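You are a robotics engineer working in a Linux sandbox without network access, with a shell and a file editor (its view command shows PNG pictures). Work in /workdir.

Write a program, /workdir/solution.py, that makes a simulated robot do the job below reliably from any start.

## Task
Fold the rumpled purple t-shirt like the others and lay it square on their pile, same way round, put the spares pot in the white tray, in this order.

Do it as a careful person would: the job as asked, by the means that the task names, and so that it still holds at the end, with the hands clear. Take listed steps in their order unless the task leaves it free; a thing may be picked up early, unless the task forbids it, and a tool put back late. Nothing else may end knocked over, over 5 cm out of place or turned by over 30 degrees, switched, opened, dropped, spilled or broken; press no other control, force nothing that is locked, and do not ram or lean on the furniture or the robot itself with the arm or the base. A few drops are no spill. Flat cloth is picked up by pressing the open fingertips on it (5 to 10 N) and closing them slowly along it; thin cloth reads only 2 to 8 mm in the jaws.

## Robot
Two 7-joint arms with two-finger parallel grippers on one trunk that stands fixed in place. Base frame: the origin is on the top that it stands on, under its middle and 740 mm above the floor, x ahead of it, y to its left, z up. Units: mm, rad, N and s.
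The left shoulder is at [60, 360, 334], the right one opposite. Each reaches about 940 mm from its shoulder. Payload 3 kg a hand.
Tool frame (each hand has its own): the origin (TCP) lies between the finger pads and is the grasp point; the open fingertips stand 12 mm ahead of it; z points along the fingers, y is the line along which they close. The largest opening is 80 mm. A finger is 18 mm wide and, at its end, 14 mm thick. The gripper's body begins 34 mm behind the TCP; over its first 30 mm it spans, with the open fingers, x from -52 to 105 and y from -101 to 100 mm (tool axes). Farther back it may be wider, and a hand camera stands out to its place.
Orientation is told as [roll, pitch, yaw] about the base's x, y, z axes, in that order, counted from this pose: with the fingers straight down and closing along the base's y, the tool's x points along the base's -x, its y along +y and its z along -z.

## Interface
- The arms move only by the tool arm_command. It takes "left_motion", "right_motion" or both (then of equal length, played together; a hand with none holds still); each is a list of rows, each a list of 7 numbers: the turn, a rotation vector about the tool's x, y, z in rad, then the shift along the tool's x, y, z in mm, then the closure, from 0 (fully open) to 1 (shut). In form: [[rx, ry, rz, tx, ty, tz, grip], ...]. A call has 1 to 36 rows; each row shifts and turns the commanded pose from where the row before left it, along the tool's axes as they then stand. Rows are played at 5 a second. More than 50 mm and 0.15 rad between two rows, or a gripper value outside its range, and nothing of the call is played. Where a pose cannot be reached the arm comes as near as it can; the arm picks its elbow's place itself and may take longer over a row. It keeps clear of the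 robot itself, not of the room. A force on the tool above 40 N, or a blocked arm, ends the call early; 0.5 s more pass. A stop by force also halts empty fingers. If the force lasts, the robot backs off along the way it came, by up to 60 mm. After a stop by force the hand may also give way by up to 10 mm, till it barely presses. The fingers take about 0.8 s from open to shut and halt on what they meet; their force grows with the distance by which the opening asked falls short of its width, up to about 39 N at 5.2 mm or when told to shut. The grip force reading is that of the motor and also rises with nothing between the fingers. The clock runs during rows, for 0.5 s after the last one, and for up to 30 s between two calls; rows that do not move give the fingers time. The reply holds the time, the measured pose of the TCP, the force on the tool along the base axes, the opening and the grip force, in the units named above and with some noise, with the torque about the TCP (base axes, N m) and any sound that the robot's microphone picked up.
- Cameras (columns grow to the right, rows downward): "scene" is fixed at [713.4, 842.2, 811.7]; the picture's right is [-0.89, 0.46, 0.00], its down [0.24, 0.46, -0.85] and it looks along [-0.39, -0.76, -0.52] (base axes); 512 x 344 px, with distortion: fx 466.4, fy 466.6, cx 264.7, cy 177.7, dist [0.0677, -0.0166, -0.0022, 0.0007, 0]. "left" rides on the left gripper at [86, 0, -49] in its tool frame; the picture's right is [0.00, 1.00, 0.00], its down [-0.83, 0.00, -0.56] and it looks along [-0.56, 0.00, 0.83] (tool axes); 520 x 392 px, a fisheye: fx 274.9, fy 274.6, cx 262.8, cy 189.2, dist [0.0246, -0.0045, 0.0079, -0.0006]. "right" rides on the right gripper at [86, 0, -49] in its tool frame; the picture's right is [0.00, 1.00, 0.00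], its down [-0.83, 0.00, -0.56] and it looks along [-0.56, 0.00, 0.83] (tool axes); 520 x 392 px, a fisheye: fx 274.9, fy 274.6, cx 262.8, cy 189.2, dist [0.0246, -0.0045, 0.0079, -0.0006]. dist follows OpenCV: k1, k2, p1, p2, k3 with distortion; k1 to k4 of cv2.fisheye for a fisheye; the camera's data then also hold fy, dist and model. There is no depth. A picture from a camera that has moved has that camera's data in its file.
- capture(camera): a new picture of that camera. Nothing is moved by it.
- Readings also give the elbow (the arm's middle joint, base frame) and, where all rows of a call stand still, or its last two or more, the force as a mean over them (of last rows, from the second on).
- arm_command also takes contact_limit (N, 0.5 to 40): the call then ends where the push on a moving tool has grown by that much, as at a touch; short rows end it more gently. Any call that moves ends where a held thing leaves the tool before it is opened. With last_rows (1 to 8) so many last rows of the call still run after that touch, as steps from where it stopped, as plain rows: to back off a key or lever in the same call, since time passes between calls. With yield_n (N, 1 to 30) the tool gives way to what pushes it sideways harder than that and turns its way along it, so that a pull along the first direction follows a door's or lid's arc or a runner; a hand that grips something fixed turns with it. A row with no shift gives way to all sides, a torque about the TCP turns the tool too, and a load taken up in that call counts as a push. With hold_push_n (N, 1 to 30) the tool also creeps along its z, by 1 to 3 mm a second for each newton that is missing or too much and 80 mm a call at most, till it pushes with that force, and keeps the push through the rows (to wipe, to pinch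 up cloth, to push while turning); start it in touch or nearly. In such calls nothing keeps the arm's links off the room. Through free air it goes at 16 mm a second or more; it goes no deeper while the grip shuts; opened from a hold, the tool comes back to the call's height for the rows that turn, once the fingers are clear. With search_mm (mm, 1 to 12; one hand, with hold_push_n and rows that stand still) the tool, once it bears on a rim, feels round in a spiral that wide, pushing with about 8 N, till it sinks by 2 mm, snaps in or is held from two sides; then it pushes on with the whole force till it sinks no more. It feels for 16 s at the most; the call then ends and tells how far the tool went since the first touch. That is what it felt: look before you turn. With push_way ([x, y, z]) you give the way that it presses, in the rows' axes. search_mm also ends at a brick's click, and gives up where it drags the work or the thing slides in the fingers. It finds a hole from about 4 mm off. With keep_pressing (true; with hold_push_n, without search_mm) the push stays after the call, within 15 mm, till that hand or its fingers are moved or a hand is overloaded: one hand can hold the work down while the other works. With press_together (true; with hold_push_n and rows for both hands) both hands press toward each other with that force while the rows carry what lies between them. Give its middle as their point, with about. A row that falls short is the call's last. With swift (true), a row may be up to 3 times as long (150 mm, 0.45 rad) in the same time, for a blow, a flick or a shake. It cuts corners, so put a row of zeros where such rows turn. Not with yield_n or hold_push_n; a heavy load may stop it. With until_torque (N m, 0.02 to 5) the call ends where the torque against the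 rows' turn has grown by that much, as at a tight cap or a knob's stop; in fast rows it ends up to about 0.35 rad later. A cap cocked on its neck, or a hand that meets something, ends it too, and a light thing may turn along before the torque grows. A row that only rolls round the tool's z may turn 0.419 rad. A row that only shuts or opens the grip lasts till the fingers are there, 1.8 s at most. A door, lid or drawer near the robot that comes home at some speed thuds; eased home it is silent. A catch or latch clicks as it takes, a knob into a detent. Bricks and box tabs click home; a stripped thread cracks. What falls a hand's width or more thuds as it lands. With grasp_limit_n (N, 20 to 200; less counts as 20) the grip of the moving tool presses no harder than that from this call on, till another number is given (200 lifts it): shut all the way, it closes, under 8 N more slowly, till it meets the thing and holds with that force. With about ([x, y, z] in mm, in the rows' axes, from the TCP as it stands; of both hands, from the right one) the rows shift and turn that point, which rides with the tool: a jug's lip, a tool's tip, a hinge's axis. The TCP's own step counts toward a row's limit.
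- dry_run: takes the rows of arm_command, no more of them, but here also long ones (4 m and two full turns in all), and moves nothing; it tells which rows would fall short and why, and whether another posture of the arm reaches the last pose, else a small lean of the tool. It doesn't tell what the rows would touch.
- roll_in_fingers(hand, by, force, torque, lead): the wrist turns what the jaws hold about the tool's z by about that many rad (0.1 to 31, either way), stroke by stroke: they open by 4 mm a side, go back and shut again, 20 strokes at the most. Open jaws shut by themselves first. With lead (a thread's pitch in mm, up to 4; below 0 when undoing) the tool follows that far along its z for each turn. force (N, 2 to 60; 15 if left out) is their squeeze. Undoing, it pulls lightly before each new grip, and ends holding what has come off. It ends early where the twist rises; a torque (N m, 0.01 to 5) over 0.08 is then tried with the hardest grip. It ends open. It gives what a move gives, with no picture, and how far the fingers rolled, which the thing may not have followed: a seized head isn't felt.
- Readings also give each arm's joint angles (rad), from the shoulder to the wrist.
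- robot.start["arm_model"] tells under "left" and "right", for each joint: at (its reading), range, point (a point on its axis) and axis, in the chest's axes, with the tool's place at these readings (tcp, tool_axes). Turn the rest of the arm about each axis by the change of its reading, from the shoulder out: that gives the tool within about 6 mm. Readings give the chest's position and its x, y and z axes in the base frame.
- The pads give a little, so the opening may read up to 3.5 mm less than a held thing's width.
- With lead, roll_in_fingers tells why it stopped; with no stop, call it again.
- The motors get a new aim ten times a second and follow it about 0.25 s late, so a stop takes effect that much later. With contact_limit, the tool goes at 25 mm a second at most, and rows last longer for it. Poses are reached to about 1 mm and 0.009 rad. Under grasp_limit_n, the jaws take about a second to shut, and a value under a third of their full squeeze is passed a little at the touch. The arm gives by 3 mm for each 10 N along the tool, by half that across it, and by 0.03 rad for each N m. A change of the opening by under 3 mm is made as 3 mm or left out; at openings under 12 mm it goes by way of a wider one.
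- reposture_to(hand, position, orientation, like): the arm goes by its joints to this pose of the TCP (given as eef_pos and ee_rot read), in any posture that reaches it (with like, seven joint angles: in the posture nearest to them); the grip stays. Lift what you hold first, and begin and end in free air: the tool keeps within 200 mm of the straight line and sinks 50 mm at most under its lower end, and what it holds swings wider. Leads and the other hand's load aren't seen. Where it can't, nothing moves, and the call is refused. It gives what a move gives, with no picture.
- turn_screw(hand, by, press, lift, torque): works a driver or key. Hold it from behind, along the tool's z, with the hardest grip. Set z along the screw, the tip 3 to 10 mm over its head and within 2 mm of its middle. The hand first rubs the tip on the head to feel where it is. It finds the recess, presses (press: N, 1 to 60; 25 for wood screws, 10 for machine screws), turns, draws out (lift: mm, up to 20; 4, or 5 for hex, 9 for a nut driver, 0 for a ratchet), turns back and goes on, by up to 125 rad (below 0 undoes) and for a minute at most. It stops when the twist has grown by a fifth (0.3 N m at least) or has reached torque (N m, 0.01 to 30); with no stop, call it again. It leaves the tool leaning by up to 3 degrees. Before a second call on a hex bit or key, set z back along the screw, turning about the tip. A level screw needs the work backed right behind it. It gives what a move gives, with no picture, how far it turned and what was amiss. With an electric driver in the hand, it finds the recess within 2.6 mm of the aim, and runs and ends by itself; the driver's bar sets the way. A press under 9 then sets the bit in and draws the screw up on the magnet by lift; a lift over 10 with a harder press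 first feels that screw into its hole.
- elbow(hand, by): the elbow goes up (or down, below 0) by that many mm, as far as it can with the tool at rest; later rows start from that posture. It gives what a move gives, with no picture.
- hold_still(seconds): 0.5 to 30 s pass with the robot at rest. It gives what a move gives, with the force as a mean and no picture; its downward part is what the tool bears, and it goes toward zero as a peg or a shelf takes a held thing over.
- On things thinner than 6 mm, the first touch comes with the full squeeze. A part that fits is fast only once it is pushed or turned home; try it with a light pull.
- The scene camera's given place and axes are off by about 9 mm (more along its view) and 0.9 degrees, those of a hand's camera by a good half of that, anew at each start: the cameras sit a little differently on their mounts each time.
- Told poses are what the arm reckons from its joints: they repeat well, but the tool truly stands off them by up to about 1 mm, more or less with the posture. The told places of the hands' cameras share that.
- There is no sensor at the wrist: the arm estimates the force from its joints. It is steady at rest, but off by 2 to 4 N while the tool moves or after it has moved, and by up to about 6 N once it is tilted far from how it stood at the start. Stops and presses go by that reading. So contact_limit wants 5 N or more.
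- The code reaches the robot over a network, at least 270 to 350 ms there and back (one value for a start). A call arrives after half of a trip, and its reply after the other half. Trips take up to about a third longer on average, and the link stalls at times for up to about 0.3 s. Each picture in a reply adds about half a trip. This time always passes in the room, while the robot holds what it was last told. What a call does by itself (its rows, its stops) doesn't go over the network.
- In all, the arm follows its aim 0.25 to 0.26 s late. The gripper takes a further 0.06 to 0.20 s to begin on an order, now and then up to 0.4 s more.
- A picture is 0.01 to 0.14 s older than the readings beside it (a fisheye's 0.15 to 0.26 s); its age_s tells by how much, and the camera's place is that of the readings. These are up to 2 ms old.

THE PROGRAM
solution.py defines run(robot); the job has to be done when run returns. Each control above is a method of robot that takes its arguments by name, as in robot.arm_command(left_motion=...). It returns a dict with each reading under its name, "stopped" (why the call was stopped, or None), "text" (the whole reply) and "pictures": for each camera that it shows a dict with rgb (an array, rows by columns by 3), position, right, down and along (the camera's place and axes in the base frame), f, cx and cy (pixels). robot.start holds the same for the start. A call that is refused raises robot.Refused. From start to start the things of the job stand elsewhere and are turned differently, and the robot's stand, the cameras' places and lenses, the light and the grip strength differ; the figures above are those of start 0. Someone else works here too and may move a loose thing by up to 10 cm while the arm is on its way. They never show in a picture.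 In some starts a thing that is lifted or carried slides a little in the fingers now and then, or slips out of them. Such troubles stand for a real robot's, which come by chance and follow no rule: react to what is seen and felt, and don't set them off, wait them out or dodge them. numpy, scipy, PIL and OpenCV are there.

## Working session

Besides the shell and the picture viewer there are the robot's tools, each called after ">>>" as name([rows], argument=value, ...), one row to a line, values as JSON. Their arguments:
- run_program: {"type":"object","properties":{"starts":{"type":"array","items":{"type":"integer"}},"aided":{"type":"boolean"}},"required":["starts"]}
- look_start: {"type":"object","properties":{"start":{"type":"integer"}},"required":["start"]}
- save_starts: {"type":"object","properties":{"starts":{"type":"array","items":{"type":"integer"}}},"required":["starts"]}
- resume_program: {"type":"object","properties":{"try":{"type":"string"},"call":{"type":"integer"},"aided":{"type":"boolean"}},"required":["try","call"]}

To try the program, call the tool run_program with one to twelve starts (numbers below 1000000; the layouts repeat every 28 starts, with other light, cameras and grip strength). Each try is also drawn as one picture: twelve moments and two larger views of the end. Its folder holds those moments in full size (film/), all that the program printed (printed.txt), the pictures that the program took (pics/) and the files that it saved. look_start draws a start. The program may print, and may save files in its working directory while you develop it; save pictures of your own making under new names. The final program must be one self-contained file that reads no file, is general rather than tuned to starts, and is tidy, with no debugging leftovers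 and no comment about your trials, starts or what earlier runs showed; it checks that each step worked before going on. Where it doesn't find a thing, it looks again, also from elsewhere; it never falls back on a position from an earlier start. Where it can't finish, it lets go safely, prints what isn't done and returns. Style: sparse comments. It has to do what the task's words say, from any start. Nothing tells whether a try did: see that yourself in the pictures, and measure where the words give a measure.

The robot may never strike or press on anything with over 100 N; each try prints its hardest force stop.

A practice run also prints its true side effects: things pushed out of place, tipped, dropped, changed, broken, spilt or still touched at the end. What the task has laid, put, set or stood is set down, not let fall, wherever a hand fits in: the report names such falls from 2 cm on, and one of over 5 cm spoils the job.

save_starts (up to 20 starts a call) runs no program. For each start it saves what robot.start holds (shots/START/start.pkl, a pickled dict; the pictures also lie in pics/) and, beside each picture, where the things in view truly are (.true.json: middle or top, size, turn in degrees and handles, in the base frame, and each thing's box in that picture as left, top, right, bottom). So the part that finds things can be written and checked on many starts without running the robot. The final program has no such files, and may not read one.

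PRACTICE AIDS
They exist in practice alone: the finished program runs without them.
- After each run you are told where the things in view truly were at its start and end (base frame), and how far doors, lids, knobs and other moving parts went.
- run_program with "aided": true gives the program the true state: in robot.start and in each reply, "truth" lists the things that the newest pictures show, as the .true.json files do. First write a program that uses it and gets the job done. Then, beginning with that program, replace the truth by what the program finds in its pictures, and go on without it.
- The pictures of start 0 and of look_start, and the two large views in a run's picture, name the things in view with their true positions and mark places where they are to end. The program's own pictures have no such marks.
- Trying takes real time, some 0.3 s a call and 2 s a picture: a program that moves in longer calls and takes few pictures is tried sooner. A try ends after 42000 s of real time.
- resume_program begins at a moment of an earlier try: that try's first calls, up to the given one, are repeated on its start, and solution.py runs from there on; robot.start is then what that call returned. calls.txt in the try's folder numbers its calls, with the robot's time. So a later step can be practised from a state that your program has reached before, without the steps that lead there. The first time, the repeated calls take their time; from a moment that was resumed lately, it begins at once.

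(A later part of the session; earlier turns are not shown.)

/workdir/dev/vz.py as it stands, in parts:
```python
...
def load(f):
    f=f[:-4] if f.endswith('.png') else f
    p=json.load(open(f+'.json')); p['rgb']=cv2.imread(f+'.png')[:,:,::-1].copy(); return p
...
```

View /tmp/m.png

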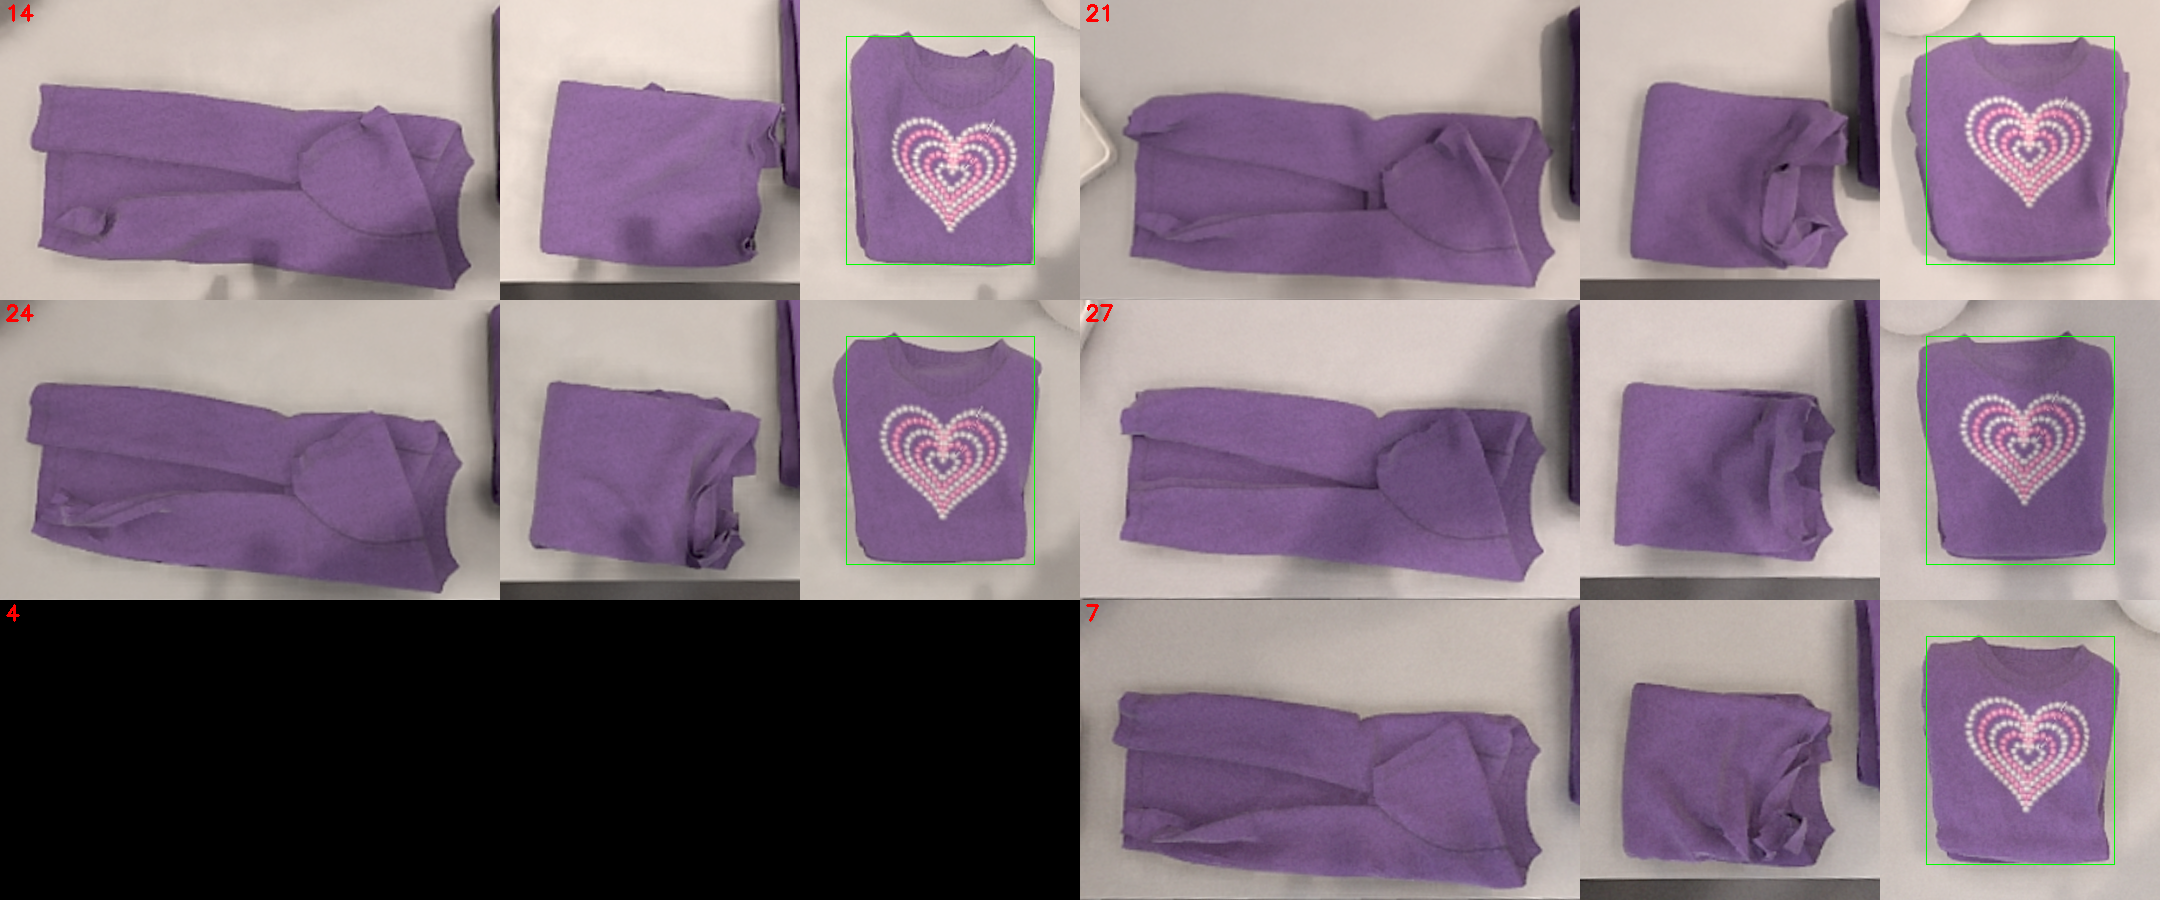

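```bash
cd /workdir/dev; sed -n '/STEP fold_far_side/,/STEP pot/p' ../runs/041_start4/log.txt | cut -c1-200 | grep -v "tray" | head -24; sed -n '/STEP fold_in_half/,/STEP check/p' ../runs/041_start21/log.txt | cut -c1-250 | grep -v "tray\|settle"
```

```text
STEP fold_far_side
  l settle t=118.3 [402.3, -152.3, 340.8] q [0.8, 0.5, 0.0, 1.4, 0.4, 1.7, 0.8] dev 0.01 None
  l n=1 t=119.5 [402.5, -152.3, 340.7] off [-0.4, 0.06, -0.59] w 47.6 F [-1.2, -2.3, 1.3] q [0.8, 0.5, 0.0, 1.4, 0.4, 1.7, 0.8]
   look left [([[465.0, -375.0, 3.0], [288.0, -350.0, 24.0], [421.0, -31.0, 10.0], [479.0, -62.0, -133.0]], [371.0, 50.0, 2.0], [[474.0, 26.0, -5.0], [288.0, 42.0, 19.0], [254.0, -332.0, 10.0], [465.0
shirt neck [372.91, 58.62] hem [461.0, -373.0] diag 440.51 axis 82.72 near v [-76, -90, -87, -80, -77, -85, -87]
  l n=15 t=124.0 [599.8, 9.0, 0.3] off [0.8, 0.13, 0.3] w 79.4 F [0.5, -3.6, -0.6] q [0.2, 1.1, 0.1, 1.4, 1.0, 1.4, 0.7]
  r n=15 t=124.0 [454.7, -358.2, 90.5] off [-0.14, -0.1, 0.5] w 39.5 F [-0.5, -0.7, -1.7] q [-0.3, 0.1, 0.2, 2.7, -0.1, 0.3, -1.5]
  l n=4 t=125.7 [568.3, -41.2, -122.6] off [0.3, -0.07, 0.25] w 79.4 F [0.7, -0.3, 2.6] q [0.2, 1.4, 0.2, 1.3, 1.3, 1.2, 0.5]
   look left [([[465.0, -375.0, 3.0], [288.0, -350.0, 24.0], [421.0, -31.0, 10.0], [479.0, -62.0, -133.0]], [371.0, 50.0, 2.0], [[474.0, 26.0, -5.0], [288.0, 42.0, 19.0], [254.0, -332.0, 10.0], [465.0
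tip [478.0, -51.13, -127.85] [478.0, -73.45, -124.74]
  l n=7 t=129.8 [475.6, -75.3, -124.8] off [-0.28, 0.27, -0.06] w 2.4 F [-0.4, -2.6, 2.5] q [0.3, 1.7, 0.3, 0.9, 1.0, 1.6, 0.6]
  r n=10 t=134.0 [455.5, -358.2, 15.1] off [0.66, -0.1, 2.8] w 2.8 F [0.3, -0.7, 1.9] q [-0.1, 0.4, 0.1, 2.7, -0.2, 0.1, -1.4]
far fold 78.14 80.29 release -102.4 -49.16
  l n=34 t=136.8 [576.1, -73.4, -28.7] off [264.92, -36.66, -110.7] w 2.4 F [0.3, -2.4, 1.9] q [0.2, 1.4, 0.3, 1.1, 1.1, 1.5, -0.3]
  r n=34 t=136.8 [455.4, -358.5, 15.0] off [78.81, -18.44, -11.0] w 2.8 F [-0.6, -0.6, 1.2] q [-0.1, 0.4, 0.1, 2.7, -0.2, 0.1, -1.4]
   TEXT stopped in row 10 (right hand): the force on the tool passed its limit at 48 N (the readings are from after the stop); the commanded pose is now the measured one ['stops so far: 1, the hardest
RESULT FAILED folding the shirt on to the pile a move ended early (stopped in row 10 (right hand): the force on the tool passed its limit at 48 N (the readings are from after the stop); the commanded 
  l n=4 t=138.5 [588.5, -52.3, 72.0] off [-0.96, 0.07, -0.05] w 48.3 F [0.5, -2.1, -0.2] q [0.1, 1.1, 0.3, 1.4, 1.1, 1.5, -0.2]
  l settle t=141.4 [424.0, 111.1, 362.0] q [0.4, -0.0, 0.1, 2.0, 0.3, 1.7, 0.4] dev 0.12 None
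  r n=3 t=143.0 [454.9, -358.4, 94.7] off [-0.55, 0.1, -0.3] w 47.6 F [-0.7, 0.3, -1.4] q [-0.2, 0.1, 0.2, 2.7, -0.1, 0.3, -1.5]
  r settle t=145.9 [423.7, -569.5, 361.5] q [-0.4, -0.1, -0.0, 2.0, -0.2, 1.7, -0.4] dev 0.02 None
  r settle t=147.2 [402.8, -569.0, 330.8] q [-0.4, -0.1, -0.0, 2.2, -0.2, 1.6, -0.4] dev 0.03 None
   look right [([[475.0, -370.0, 15.0], [304.0, -356.0, 24.0], [423.0, -33.0, 10.0], [478.0, -59.0, -136.0]], [373.0, 48.0, 2.0], [[475.0, 26.0, -6.0], [291.0, 41.0, 19.0], [267.0, -341.0, 10.0], [475
  r settle t=150.0 [342.8, -449.4, 391.4] q [-0.2, -0.4, 0.0, 2.3, -0.1, 1.8, -0.2] dev 0.0 None
STEP fold_in_half
   look left [([[390.0, -31.0, 22.0], [303.0, -51.0, 9.0], [428.0, 285.0, 6.0], [300.0, 284.0, 28.0]], [370.0, 366.0, 2.0], [[455.0, 358.0, 6.0], [289.0, 355.0, 19.0], [274.0, -35.0, 3.0], [424.0, -44.0, 8.0]], 38.0)]
strip [349.11, 5.74] 86.16 hem -46.45 -59.84 top 375.38 sides [(-81, 80), (-89, 89), (-87, 87), (-85, 85), (-79, 84), (-84, 84), (-84, 84)]
hem grips {'right': np.float64(-66.28050510760255), 'left': np.float64(73.2620228278501)} {'left': np.float64(-19.0027167827133), 'right': np.float64(-34.40664633063845)}
  l n=10 t=154.6 [420.9, -17.5, 44.7] off [-0.04, 0.63, -0.3] w 43.7 F [-3.0, 1.6, 0.6] q [0.9, 0.6, -0.2, 1.9, 0.5, 1.1, -2.8]
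  r n=10 t=154.6 [280.1, -24.0, 44.6] off [-0.57, 0.15, -0.4] w 42.9 F [-1.3, 0.1, 0.6] q [0.4, 0.3, 0.5, 2.6, 0.0, 0.4, 0.9]
  l n=9 t=163.1 [422.9, -18.0, 19.0] off [1.96, 0.13, 3.5] w 4.8 F [-1.6, 2.9, 12.0] q [0.9, 0.7, -0.2, 1.9, 0.5, 1.0, -2.9]
  r n=9 t=163.1 [281.9, -23.1, 18.5] off [1.23, 1.05, 3.0] w 4.4 F [-1.9, 0.7, 8.3] q [0.4, 0.4, 0.4, 2.6, -0.0, 0.3, 0.9]
  l n=18 t=167.6 [443.1, 308.3, 47.5] off [0.27, 0.41, -0.5] w 4.8 F [-1.4, -0.6, 1.7] q [0.6, 0.4, -0.5, 2.4, 0.3, 0.9, -3.3]
  r n=18 t=167.6 [304.7, 333.0, 47.7] off [0.07, 0.39, -0.3] w 4.4 F [-1.8, -1.9, 0.0] q [1.0, 1.0, 0.3, 1.4, -0.3, 0.8, 1.5]
  l n=2 t=173.7 [458.0, 307.3, 90.2] off [0.2, 0.41, 0.2] w 43.7 F [-2.3, 0.6, -1.1] q [0.6, 0.3, -0.5, 2.3, 0.2, 1.0, -3.3]
  r n=2 t=173.7 [319.9, 331.2, 89.8] off [0.3, -0.41, -0.2] w 44.4 F [-1.6, -1.5, -0.1] q [1.0, 0.9, 0.3, 1.4, -0.4, 0.9, 1.5]
  l n=9 t=176.5 [532.9, 272.5, 140.0] off [-0.1, 0.4, 0.0] w 43.7 F [-0.5, 1.4, 1.2] q [0.6, 0.4, -0.5, 2.0, 0.2, 1.3, -3.2]
  r n=9 t=176.5 [363.4, -28.2, 139.8] off [0.4, -0.3, -0.2] w 44.4 F [-2.9, -0.3, -0.5] q [0.5, 0.1, 0.4, 2.6, -0.1, 0.5, 1.0]
STEP lay_on_pile
  r n=1 t=183.6 [523.4, -17.7, 169.7] off [0.4, 0.2, -0.3] w 56.2 F [-1.2, -0.7, 1.6] q [0.5, 0.6, 0.1, 1.7, 0.3, 1.4, -2.7]
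  l n=1 t=189.9 [387.6, 483.4, 310.7] off [0.04, 0.27, -0.59] w 47.7 F [-1.4, 1.3, -0.1] q [-0.3, -0.2, -0.0, 2.3, -0.2, 1.6, -0.2]
   look left [([[416.0, 361.0, 40.0], [349.0, 380.0, 14.0], [430.0, 289.0, 5.0], [299.0, 293.0, 12.0]], [373.0, 371.0, 2.0], [[457.0, 362.0, 8.0], [307.0, 376.0, 31.0], [272.0, 189.0, 12.0], [444.0, 167.0, 12.0]], 51.0)]
   skew 0.33 -0.0
   pile [293.98, 483.33] (array([278.8, 485. ]), 219, 181)
   look left [([[416.0, 361.0, 40.0], [349.0, 380.0, 14.0], [430.0, 289.0, 5.0], [299.0, 293.0, 12.0]], [373.0, 371.0, 2.0], [[457.0, 362.0, 8.0], [307.0, 376.0, 31.0], [272.0, 189.0, 12.0], [444.0, 167.0, 12.0]], 51.0)]
packet [360.37, 170.27] length 224.47 extent 0.0 206.21 sides [(-90, 89), (-88, 91), (-84, 91), (-83, 89), (-83, 88), (-80, 84)]
  l n=5 t=197.3 [288.7, 186.7, 80.3] off [0.44, 0.17, 0.3] w 47.7 F [-1.0, 0.1, 1.0] q [0.6, -0.0, 0.1, 2.9, 0.0, 0.5, 0.6]
  r n=5 t=197.3 [433.4, 166.0, 79.5] off [0.17, 0.62, -0.5] w 49.6 F [-0.9, -1.0, 0.7] q [0.7, 0.8, 0.2, 1.5, 0.4, 1.2, -2.6]
  l n=12 t=201.0 [290.8, 206.7, 20.3] off [1.06, -1.78, 3.8] w 8.1 F [-1.2, -3.6, 12.5] q [0.6, 0.2, 0.0, 2.9, -0.0, 0.3, 0.6]
  r n=12 t=201.0 [436.6, 187.8, 21.3] off [1.89, 0.47, 4.8] w 6.7 F [-1.1, -2.4, 10.5] q [0.7, 1.0, 0.2, 1.4, 0.4, 1.1, -2.6]
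  l n=8 t=203.4 [359.3, 263.1, 273.5] off [-0.45, -0.75, 1.03] w 7.0 F [-0.7, 0.5, -1.1] q [0.3, -0.5, -0.0, 2.7, 0.1, 1.2, -0.4]
  r n=8 t=203.4 [479.7, 179.9, 270.9] off [0.3, -0.18, 0.43] w 5.5 F [-0.4, 0.3, -0.1] q [0.7, 0.7, 0.1, 1.3, 0.5, 1.5, -1.8]
  l n=11 t=206.5 [399.6, 304.2, 301.9] off [-0.4, -0.25, 0.43] w 7.0 F [-1.4, 0.2, -1.5] q [0.4, -0.5, -0.1, 2.6, -0.2, 1.3, -1.1]
  r n=11 t=206.5 [413.6, 158.7, 299.3] off [0.87, -0.24, -0.17] w 5.5 F [-2.9, 0.4, 0.1] q [0.8, 0.2, 0.1, 2.1, 0.8, 0.7, -1.3]
   look left [([[426.0, 150.0, 95.0], [408.0, 293.0, 95.0], [399.0, 181.0, 156.0], [403.0, 272.0, 138.0]], [383.0, 242.0, 85.0], [[457.0, 157.0, 131.0], [439.0, 330.0, 119.0], [385.0, 328.0, 112.0], [381.0, 145.0, 103.0]], 308.0)]
hang lead 11.39 rise 2.0 corner 95.19 short -0.16 spread 73.03
  l n=10 t=209.8 [189.0, 554.5, 271.3] off [-1.04, -0.79, 0.34] w 6.7 F [-3.0, 3.1, 1.7] q [0.1, -0.4, -0.5, 2.7, -0.7, 1.8, -1.8]
  r n=10 t=209.8 [193.1, 408.4, 268.9] off [0.02, -0.86, -0.06] w 4.8 F [-1.8, 0.0, 0.4] q [1.0, 0.7, 0.3, 1.4, 1.2, 1.0, -0.7]
  l n=7 t=212.8 [364.4, 558.5, 69.9] off [-0.55, -0.43, -0.45] w 6.7 F [-3.7, 0.7, 0.9] q [0.1, 0.3, -0.5, 2.5, -0.4, 0.9, -1.7]
  r n=7 t=212.8 [365.3, 412.6, 71.0] off [-0.72, -0.26, 0.99] w 4.4 F [-1.5, -1.2, 0.5] q [1.0, 1.2, 0.2, 1.0, 1.0, 0.8, -1.0]
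  l n=9 t=217.0 [439.7, 521.9, 219.8] off [-0.62, -0.56, -0.2] w 35.9 F [-1.8, 3.7, -0.5] q [0.1, 0.1, -0.5, 2.2, -0.1, 1.4, -1.5]
  r n=9 t=217.0 [437.2, 202.7, 219.9] off [0.22, 0.38, -0.1] w 35.5 F [-1.5, -0.4, 0.6] q [0.6, 0.5, 0.2, 1.8, 1.2, 0.9, -1.3]
STEP check_pile
```

```bash
cd /workdir/runs; for f in $(grep -l "passed its limit" 0[2-4]*/log.txt); do echo "== $f"; grep -B3 "TEXT.*passed its limit" $f | grep -v "look\|^--" | cut -c1-175; done; grep "passed its limit" 041_start4/log.txt | head -1; python3 -c "
import pickle;print(pickle.load(open('/workdir/shots/0/start.pkl','rb'))['arm_model']['right']['range'])"; ls 041_start4; sed -n '55,62p' 041_start4/calls.txt | cut -c1-250
```

```text
== 025_start16/log.txt
  r n=4 t=149.0 [239.4, -42.4, 129.8] off [0.29, -0.0, -0.2] w 48.0 F [1.5, -0.9, -0.7] q [-0.1, -0.3, 1.4, 2.9, 0.4, 0.4, 1.0]
  l n=11 t=152.1 [460.7, -68.3, 218.1] off [11.7, -6.61, 8.1] w 48.0 F [1.3, 0.3, -0.1] q [0.7, 0.5, 0.1, 1.7, 0.3, 1.4, -2.6]
  r n=11 t=152.1 [406.3, -165.0, 203.0] off [-41.7, 32.45, -17.0] w 48.0 F [0.8, -0.8, -0.1] q [-0.2, -0.4, 0.8, 2.8, 0.3, 0.5, 0.5]
   TEXT stopped in row 11 (left hand): the force on the tool passed its limit at 49 N (the readings are from after the stop) (hand on the other arm); the commanded pose is now
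== 025_start21/log.txt
  r n=4 t=140.0 [234.9, -27.3, 70.9] off [-0.7, -0.43, 0.9] w 35.9 F [-1.9, -0.5, 0.2] q [-0.8, -0.4, 2.1, 2.8, 0.7, 0.2, 0.9]
  l n=7 t=142.8 [357.1, -50.3, 18.2] off [1.33, -0.7, 3.7] w 0.0 F [-1.6, 1.8, 5.9] q [0.7, 0.6, 0.1, 2.0, 0.3, 0.9, -2.7]
  r n=7 t=142.8 [235.3, -25.7, 18.0] off [-0.3, 1.17, 3.5] w 4.1 F [-1.4, -0.5, 2.6] q [-1.2, -0.5, 2.6, 2.7, 0.9, 0.1, 0.7]
   TEXT stopped in row 7 (left hand): the force on the tool passed its limit at 71 N (the readings are from after the stop); the commanded pose is now the measured one ['stops
== 026_start16/log.txt
   TEXT out of reach ['left hand out of reach, approached as far as the arm can: row 3 (row 3: the arm would meet the other arm; short by 20.0 mm and 0.0 rad)']
  l n=15 t=169.1 [526.2, 278.6, 212.2] off [1.2, -2.02, -7.8] w 55.8 F [0.5, -0.6, -0.7] q [0.6, 0.2, -0.5, 2.1, 0.1, 1.3, -3.2]
  r n=15 t=169.1 [282.3, -67.8, 202.1] off [-1.3, 81.58, -17.9] w 56.1 F [0.2, -0.5, 1.7] q [-1.3, 0.6, 2.2, 2.8, -0.9, 0.8, 1.7]
   TEXT stopped in row 15 (right hand): the force on the tool passed its limit at 55 N (the readings are from after the stop); the commanded pose is now the measured one ['the
== 028_start4/log.txt
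  r n=9 t=95.6 [243.9, -325.9, 21.4] off [-0.89, -0.5, -1.6] w 2.4 F [0.7, 0.5, 1.5] q [-0.5, 0.2, 0.5, 3.0, -0.2, 0.5, -1.4]
  l n=4 t=97.1 [381.6, -28.0, 28.0] off [-20.07, 4.22, -59.0] w 31.8 F [0.9, 0.1, 1.5] q [0.9, 0.5, -0.0, 2.2, 0.4, 0.6, -1.0]
  r n=4 t=97.1 [247.2, -327.8, 27.3] off [-19.25, 1.42, -55.7] w 31.8 F [0.8, -0.7, 2.5] q [-0.5, 0.2, 0.5, 3.0, -0.1, 0.5, -1.4]
   TEXT stopped in row 3 (right hand): the force on the tool passed its limit at 55 N (the readings are from after the stop); the commanded pose is now the measured one ['stop
== 037_start24/log.txt
tip [480.0, -53.24, -115.63] [480.0, -71.08, -111.77]
  l n=7 t=112.1 [477.2, -72.9, -111.8] off [-0.68, 0.3, -0.03] w 2.5 F [-0.1, 1.2, 0.2] q [0.3, 1.6, 0.3, 1.0, 1.0, 1.6, 0.6]
  r n=10 t=116.8 [437.6, -365.4, 14.8] off [0.32, -0.47, 2.5] w 3.2 F [-0.2, 1.2, 3.3] q [-0.2, 0.4, 0.1, 2.7, -0.5, 0.1, -1.2]
   TEXT stopped in row 10 (right hand): the force on the tool passed its limit at 48 N (the readings are from after the stop); the commanded pose is now the measured one ['sto
== 041_start4/log.txt
far fold 78.14 80.29 release -102.4 -49.16
  l n=34 t=136.8 [576.1, -73.4, -28.7] off [264.92, -36.66, -110.7] w 2.4 F [0.3, -2.4, 1.9] q [0.2, 1.4, 0.3, 1.1, 1.1, 1.5, -0.3]
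  r n=34 t=136.8 [455.4, -358.5, 15.0] off [78.81, -18.44, -11.0] w 2.8 F [-0.6, -0.6, 1.2] q [-0.1, 0.4, 0.1, 2.7, -0.2, 0.1, -1.4]
   TEXT stopped in row 10 (right hand): the force on the tool passed its limit at 48 N (the readings are from after the stop); the commanded pose is now the measured one ['sto
   TEXT stopped in row 10 (right hand): the force on the tool passed its limit at 48 N (the readings are from after the stop); the commanded pose is now the measured one ['stops so far: 1, the hardest at 48 N', 'stopped in row 10 (right hand): the force on the tool passed its limit at 48 N (the readings are from after the stop); the commanded pose is now the measured one']
[[-2.86234, 2.86234], [-1.72788, 1.72788], [-2.86234, 2.86234], [0.10472, 3.03687], [-2.86234, 2.86234], [-0.57596, 3.12414], [-3.64774, 2.07694]]
calls.txt
film
film.png
log.txt
pics
printed.txt
solution.py
55 147.2 s reposture_to
56 147.5 s capture
57 150.0 s reposture_to
58 150.3 s capture
59 152.7 s reposture_to
60 153.0 s capture
61 155.2 s reposture_to
62 155.5 s capture
```

```bash
cd /workdir; python3 -c "
import json
t=json.load(open('shots/0/pics/000_scene.true.json'))
print(t.keys())
for x in t['things']: print(x)
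" | cut -c1-700; for n in 24 7 14 27 21; do echo == $n; grep "look left" runs/041_start$n/log.txt | tail -5 | sed -n '1p;2p;4p;5p' | cut -c14-250; done
```

```text
dict_keys(['time_s', 'things'])
{'name': 'purple t-shirt', 'centre': [244.0, 104.0, 22.0], 'corners': [[354.0, 85.0, 15.0], [271.0, 195.0, 17.0], [133.0, 109.0, 11.0], [259.0, -24.0, 5.0]], 'top_z': 65.0, 'own_corners': [[299.0, 110.0, 3.0], [238.0, 100.0, 2.0], [232.0, 173.0, 1.0], [248.0, -19.0, 2.0]], 'lies_open': 0.22, 'neck': [189.0, 86.0, 2.0], 'box': [248, 227, 332, 290]}
{'name': 'spares pot', 'centre': [40.0, -150.0, 17.0], 'size': [37.0, 37.0, 33.0], 'yaw': 95.0, 'tilt': 0, 'foot_top_z': [0.0, 33.0], 'box': [302, 182, 315, 197]}
{'name': 'order tray', 'top': [315.0, -341.0, 4.0], 'size': [124.0, 94.0], 'yaw': -136.0}
{'name': 'white tray', 'centre': [315.0, -341.0, 11.0], 'size': [130.0, 100.0, 22.0], 'yaw': -136.0, 'tilt': 0, 'foot_top_z': [0.0, 22.0], 'box': [179, 168, 223, 198]}
== 24
[([[385.0, -343.0, 22.0], [309.0, -364.0, 8.0], [418.0, -32.0, 14.0], [291.0, -20.0, 25.0]], [383.0, 51.0, 2.0], [[460.0, 44.0, 7.0], [331.0, 68.0, 2.0], [255.0, -347.0, 12.0], [397.0, -358.0, 4.0]], 32.0)]
[([[411.0, 53.0, 9.0], [362.0, 70.0, 8.0], [417.0, -34.0, 12.0], [287.0, -18.0, 21.0]], [380.0, 49.0, 2.0], [[458.0, 41.0, 6.0], [309.0, 73.0, 14.0], [272.0, -133.0, 10.0], [435.0, -147.0, 13.0]], 49.0)]
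[([[427.0, -121.0, 92.0], [416.0, -14.0, 98.0], [399.0, -109.0, 171.0], [409.0, -2.0, 155.0]], [384.0, -60.0, 99.0], [[449.0, -149.0, 117.0], [446.0, 26.0, 128.0], [393.0, 24.0, 141.0], [388.0, -147.0, 111.0]], 313.0)]
[([[170.0, 102.0, 40.0], [182.0, 231.0, 44.0], [238.0, 138.0, 69.0], [212.0, 222.0, 54.0]], [171.0, 191.0, 43.0], [[376.0, 265.0, 69.0], [192.0, 276.0, 59.0], [177.0, 92.0, 39.0], [373.0, 113.0, 61.0]], 81.0)]
== 7
[([[400.0, -347.0, 23.0], [311.0, -362.0, 8.0], [425.0, -26.0, 5.0], [300.0, -15.0, 22.0]], [370.0, 54.0, 2.0], [[444.0, 51.0, 8.0], [317.0, 68.0, 3.0], [263.0, -345.0, 11.0], [415.0, -352.0, 12.0]], 34.0)]
[([[427.0, 6.0, 55.0], [349.0, 66.0, 13.0], [428.0, -22.0, 4.0], [299.0, -12.0, 14.0]], [370.0, 58.0, 2.0], [[444.0, 55.0, 9.0], [305.0, 64.0, 18.0], [273.0, -130.0, 17.0], [439.0, -142.0, 15.0]], 59.0)]
[([[422.0, -149.0, 95.0], [415.0, -26.0, 104.0], [391.0, -124.0, 167.0], [406.0, -2.0, 171.0]], [381.0, -58.0, 92.0], [[459.0, -132.0, 132.0], [435.0, 24.0, 123.0], [378.0, 2.0, 249.0], [393.0, -150.0, 228.0]], 310.0)]
[([[182.0, 100.0, 37.0], [200.0, 227.0, 43.0], [234.0, 136.0, 75.0], [226.0, 227.0, 52.0]], [168.0, 195.0, 43.0], [[381.0, 269.0, 68.0], [187.0, 276.0, 53.0], [169.0, 96.0, 56.0], [371.0, 107.0, 62.0]], 81.0)]
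== 14
[([[392.0, -329.0, 22.0], [316.0, -360.0, 5.0], [430.0, -26.0, 12.0], [285.0, -17.0, 27.0]], [380.0, 58.0, 2.0], [[453.0, 51.0, 10.0], [294.0, 56.0, 12.0], [255.0, -345.0, 11.0], [412.0, -352.0, 9.0]], 31.0)]
[([[399.0, 57.0, 3.0], [354.0, 87.0, 16.0], [428.0, -35.0, 12.0], [279.0, -26.0, 20.0]], [377.0, 50.0, 2.0], [[436.0, 65.0, 18.0], [297.0, 83.0, 29.0], [271.0, -124.0, 19.0], [434.0, -142.0, 27.0]], 39.0)]
[([[417.0, -116.0, 98.0], [413.0, -13.0, 89.0], [400.0, -116.0, 182.0], [405.0, 7.0, 167.0]], [381.0, -50.0, 111.0], [[453.0, -138.0, 120.0], [447.0, 25.0, 112.0], [393.0, 32.0, 154.0], [381.0, -136.0, 121.0]], 321.0)]
[([[175.0, 129.0, 49.0], [173.0, 260.0, 38.0], [243.0, 137.0, 60.0], [220.0, 237.0, 58.0]], [180.0, 204.0, 46.0], [[383.0, 269.0, 66.0], [186.0, 283.0, 45.0], [188.0, 99.0, 51.0], [377.0, 118.0, 60.0]], 83.0)]
== 27
[([[361.0, -44.0, 15.0], [291.0, -49.0, 13.0], [429.0, 283.0, 10.0], [289.0, 288.0, 27.0]], [369.0, 358.0, 2.0], [[448.0, 352.0, 2.0], [287.0, 351.0, 18.0], [261.0, -40.0, 7.0], [408.0, -54.0, 11.0]], 40.0)]
[([[385.0, 358.0, 9.0], [329.0, 353.0, 22.0], [431.0, 283.0, 9.0], [287.0, 291.0, 16.0]], [369.0, 359.0, 2.0], [[448.0, 353.0, 2.0], [286.0, 352.0, 17.0], [271.0, 167.0, 8.0], [431.0, 151.0, 23.0]], 45.0)]
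[([[429.0, 194.0, 100.0], [422.0, 288.0, 113.0], [398.0, 182.0, 157.0], [406.0, 295.0, 148.0]], [383.0, 250.0, 90.0], [[456.0, 174.0, 125.0], [443.0, 334.0, 145.0], [397.0, 330.0, 144.0], [391.0, 160.0, 177.0]], 315.0)]
[([[199.0, 428.0, 43.0], [207.0, 524.0, 43.0], [224.0, 431.0, 70.0], [212.0, 521.0, 49.0]], [158.0, 480.0, 40.0], [[370.0, 409.0, 57.0], [368.0, 566.0, 57.0], [174.0, 577.0, 39.0], [172.0, 383.0, 51.0]], 78.0)]
== 21
[([[390.0, -31.0, 22.0], [303.0, -51.0, 9.0], [428.0, 285.0, 6.0], [300.0, 284.0, 28.0]], [370.0, 366.0, 2.0], [[455.0, 358.0, 6.0], [289.0, 355.0, 19.0], [274.0, -35.0, 3.0], [424.0, -44.0, 8.0]], 38.0)]
[([[416.0, 361.0, 40.0], [349.0, 380.0, 14.0], [430.0, 289.0, 5.0], [299.0, 293.0, 12.0]], [373.0, 371.0, 2.0], [[457.0, 362.0, 8.0], [307.0, 376.0, 31.0], [272.0, 189.0, 12.0], [444.0, 167.0, 12.0]], 51.0)]
[([[426.0, 150.0, 95.0], [408.0, 293.0, 95.0], [399.0, 181.0, 156.0], [403.0, 272.0, 138.0]], [383.0, 242.0, 85.0], [[457.0, 157.0, 131.0], [439.0, 330.0, 119.0], [385.0, 328.0, 112.0], [381.0, 145.0, 103.0]], 308.0)]
[([[208.0, 382.0, 8.0], [199.0, 553.0, 43.0], [224.0, 435.0, 63.0], [204.0, 495.0, 49.0]], [160.0, 493.0, 41.0], [[367.0, 572.0, 55.0], [173.0, 581.0, 52.0], [176.0, 375.0, 41.0], [367.0, 403.0, 58.0]], 76.0)]
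```

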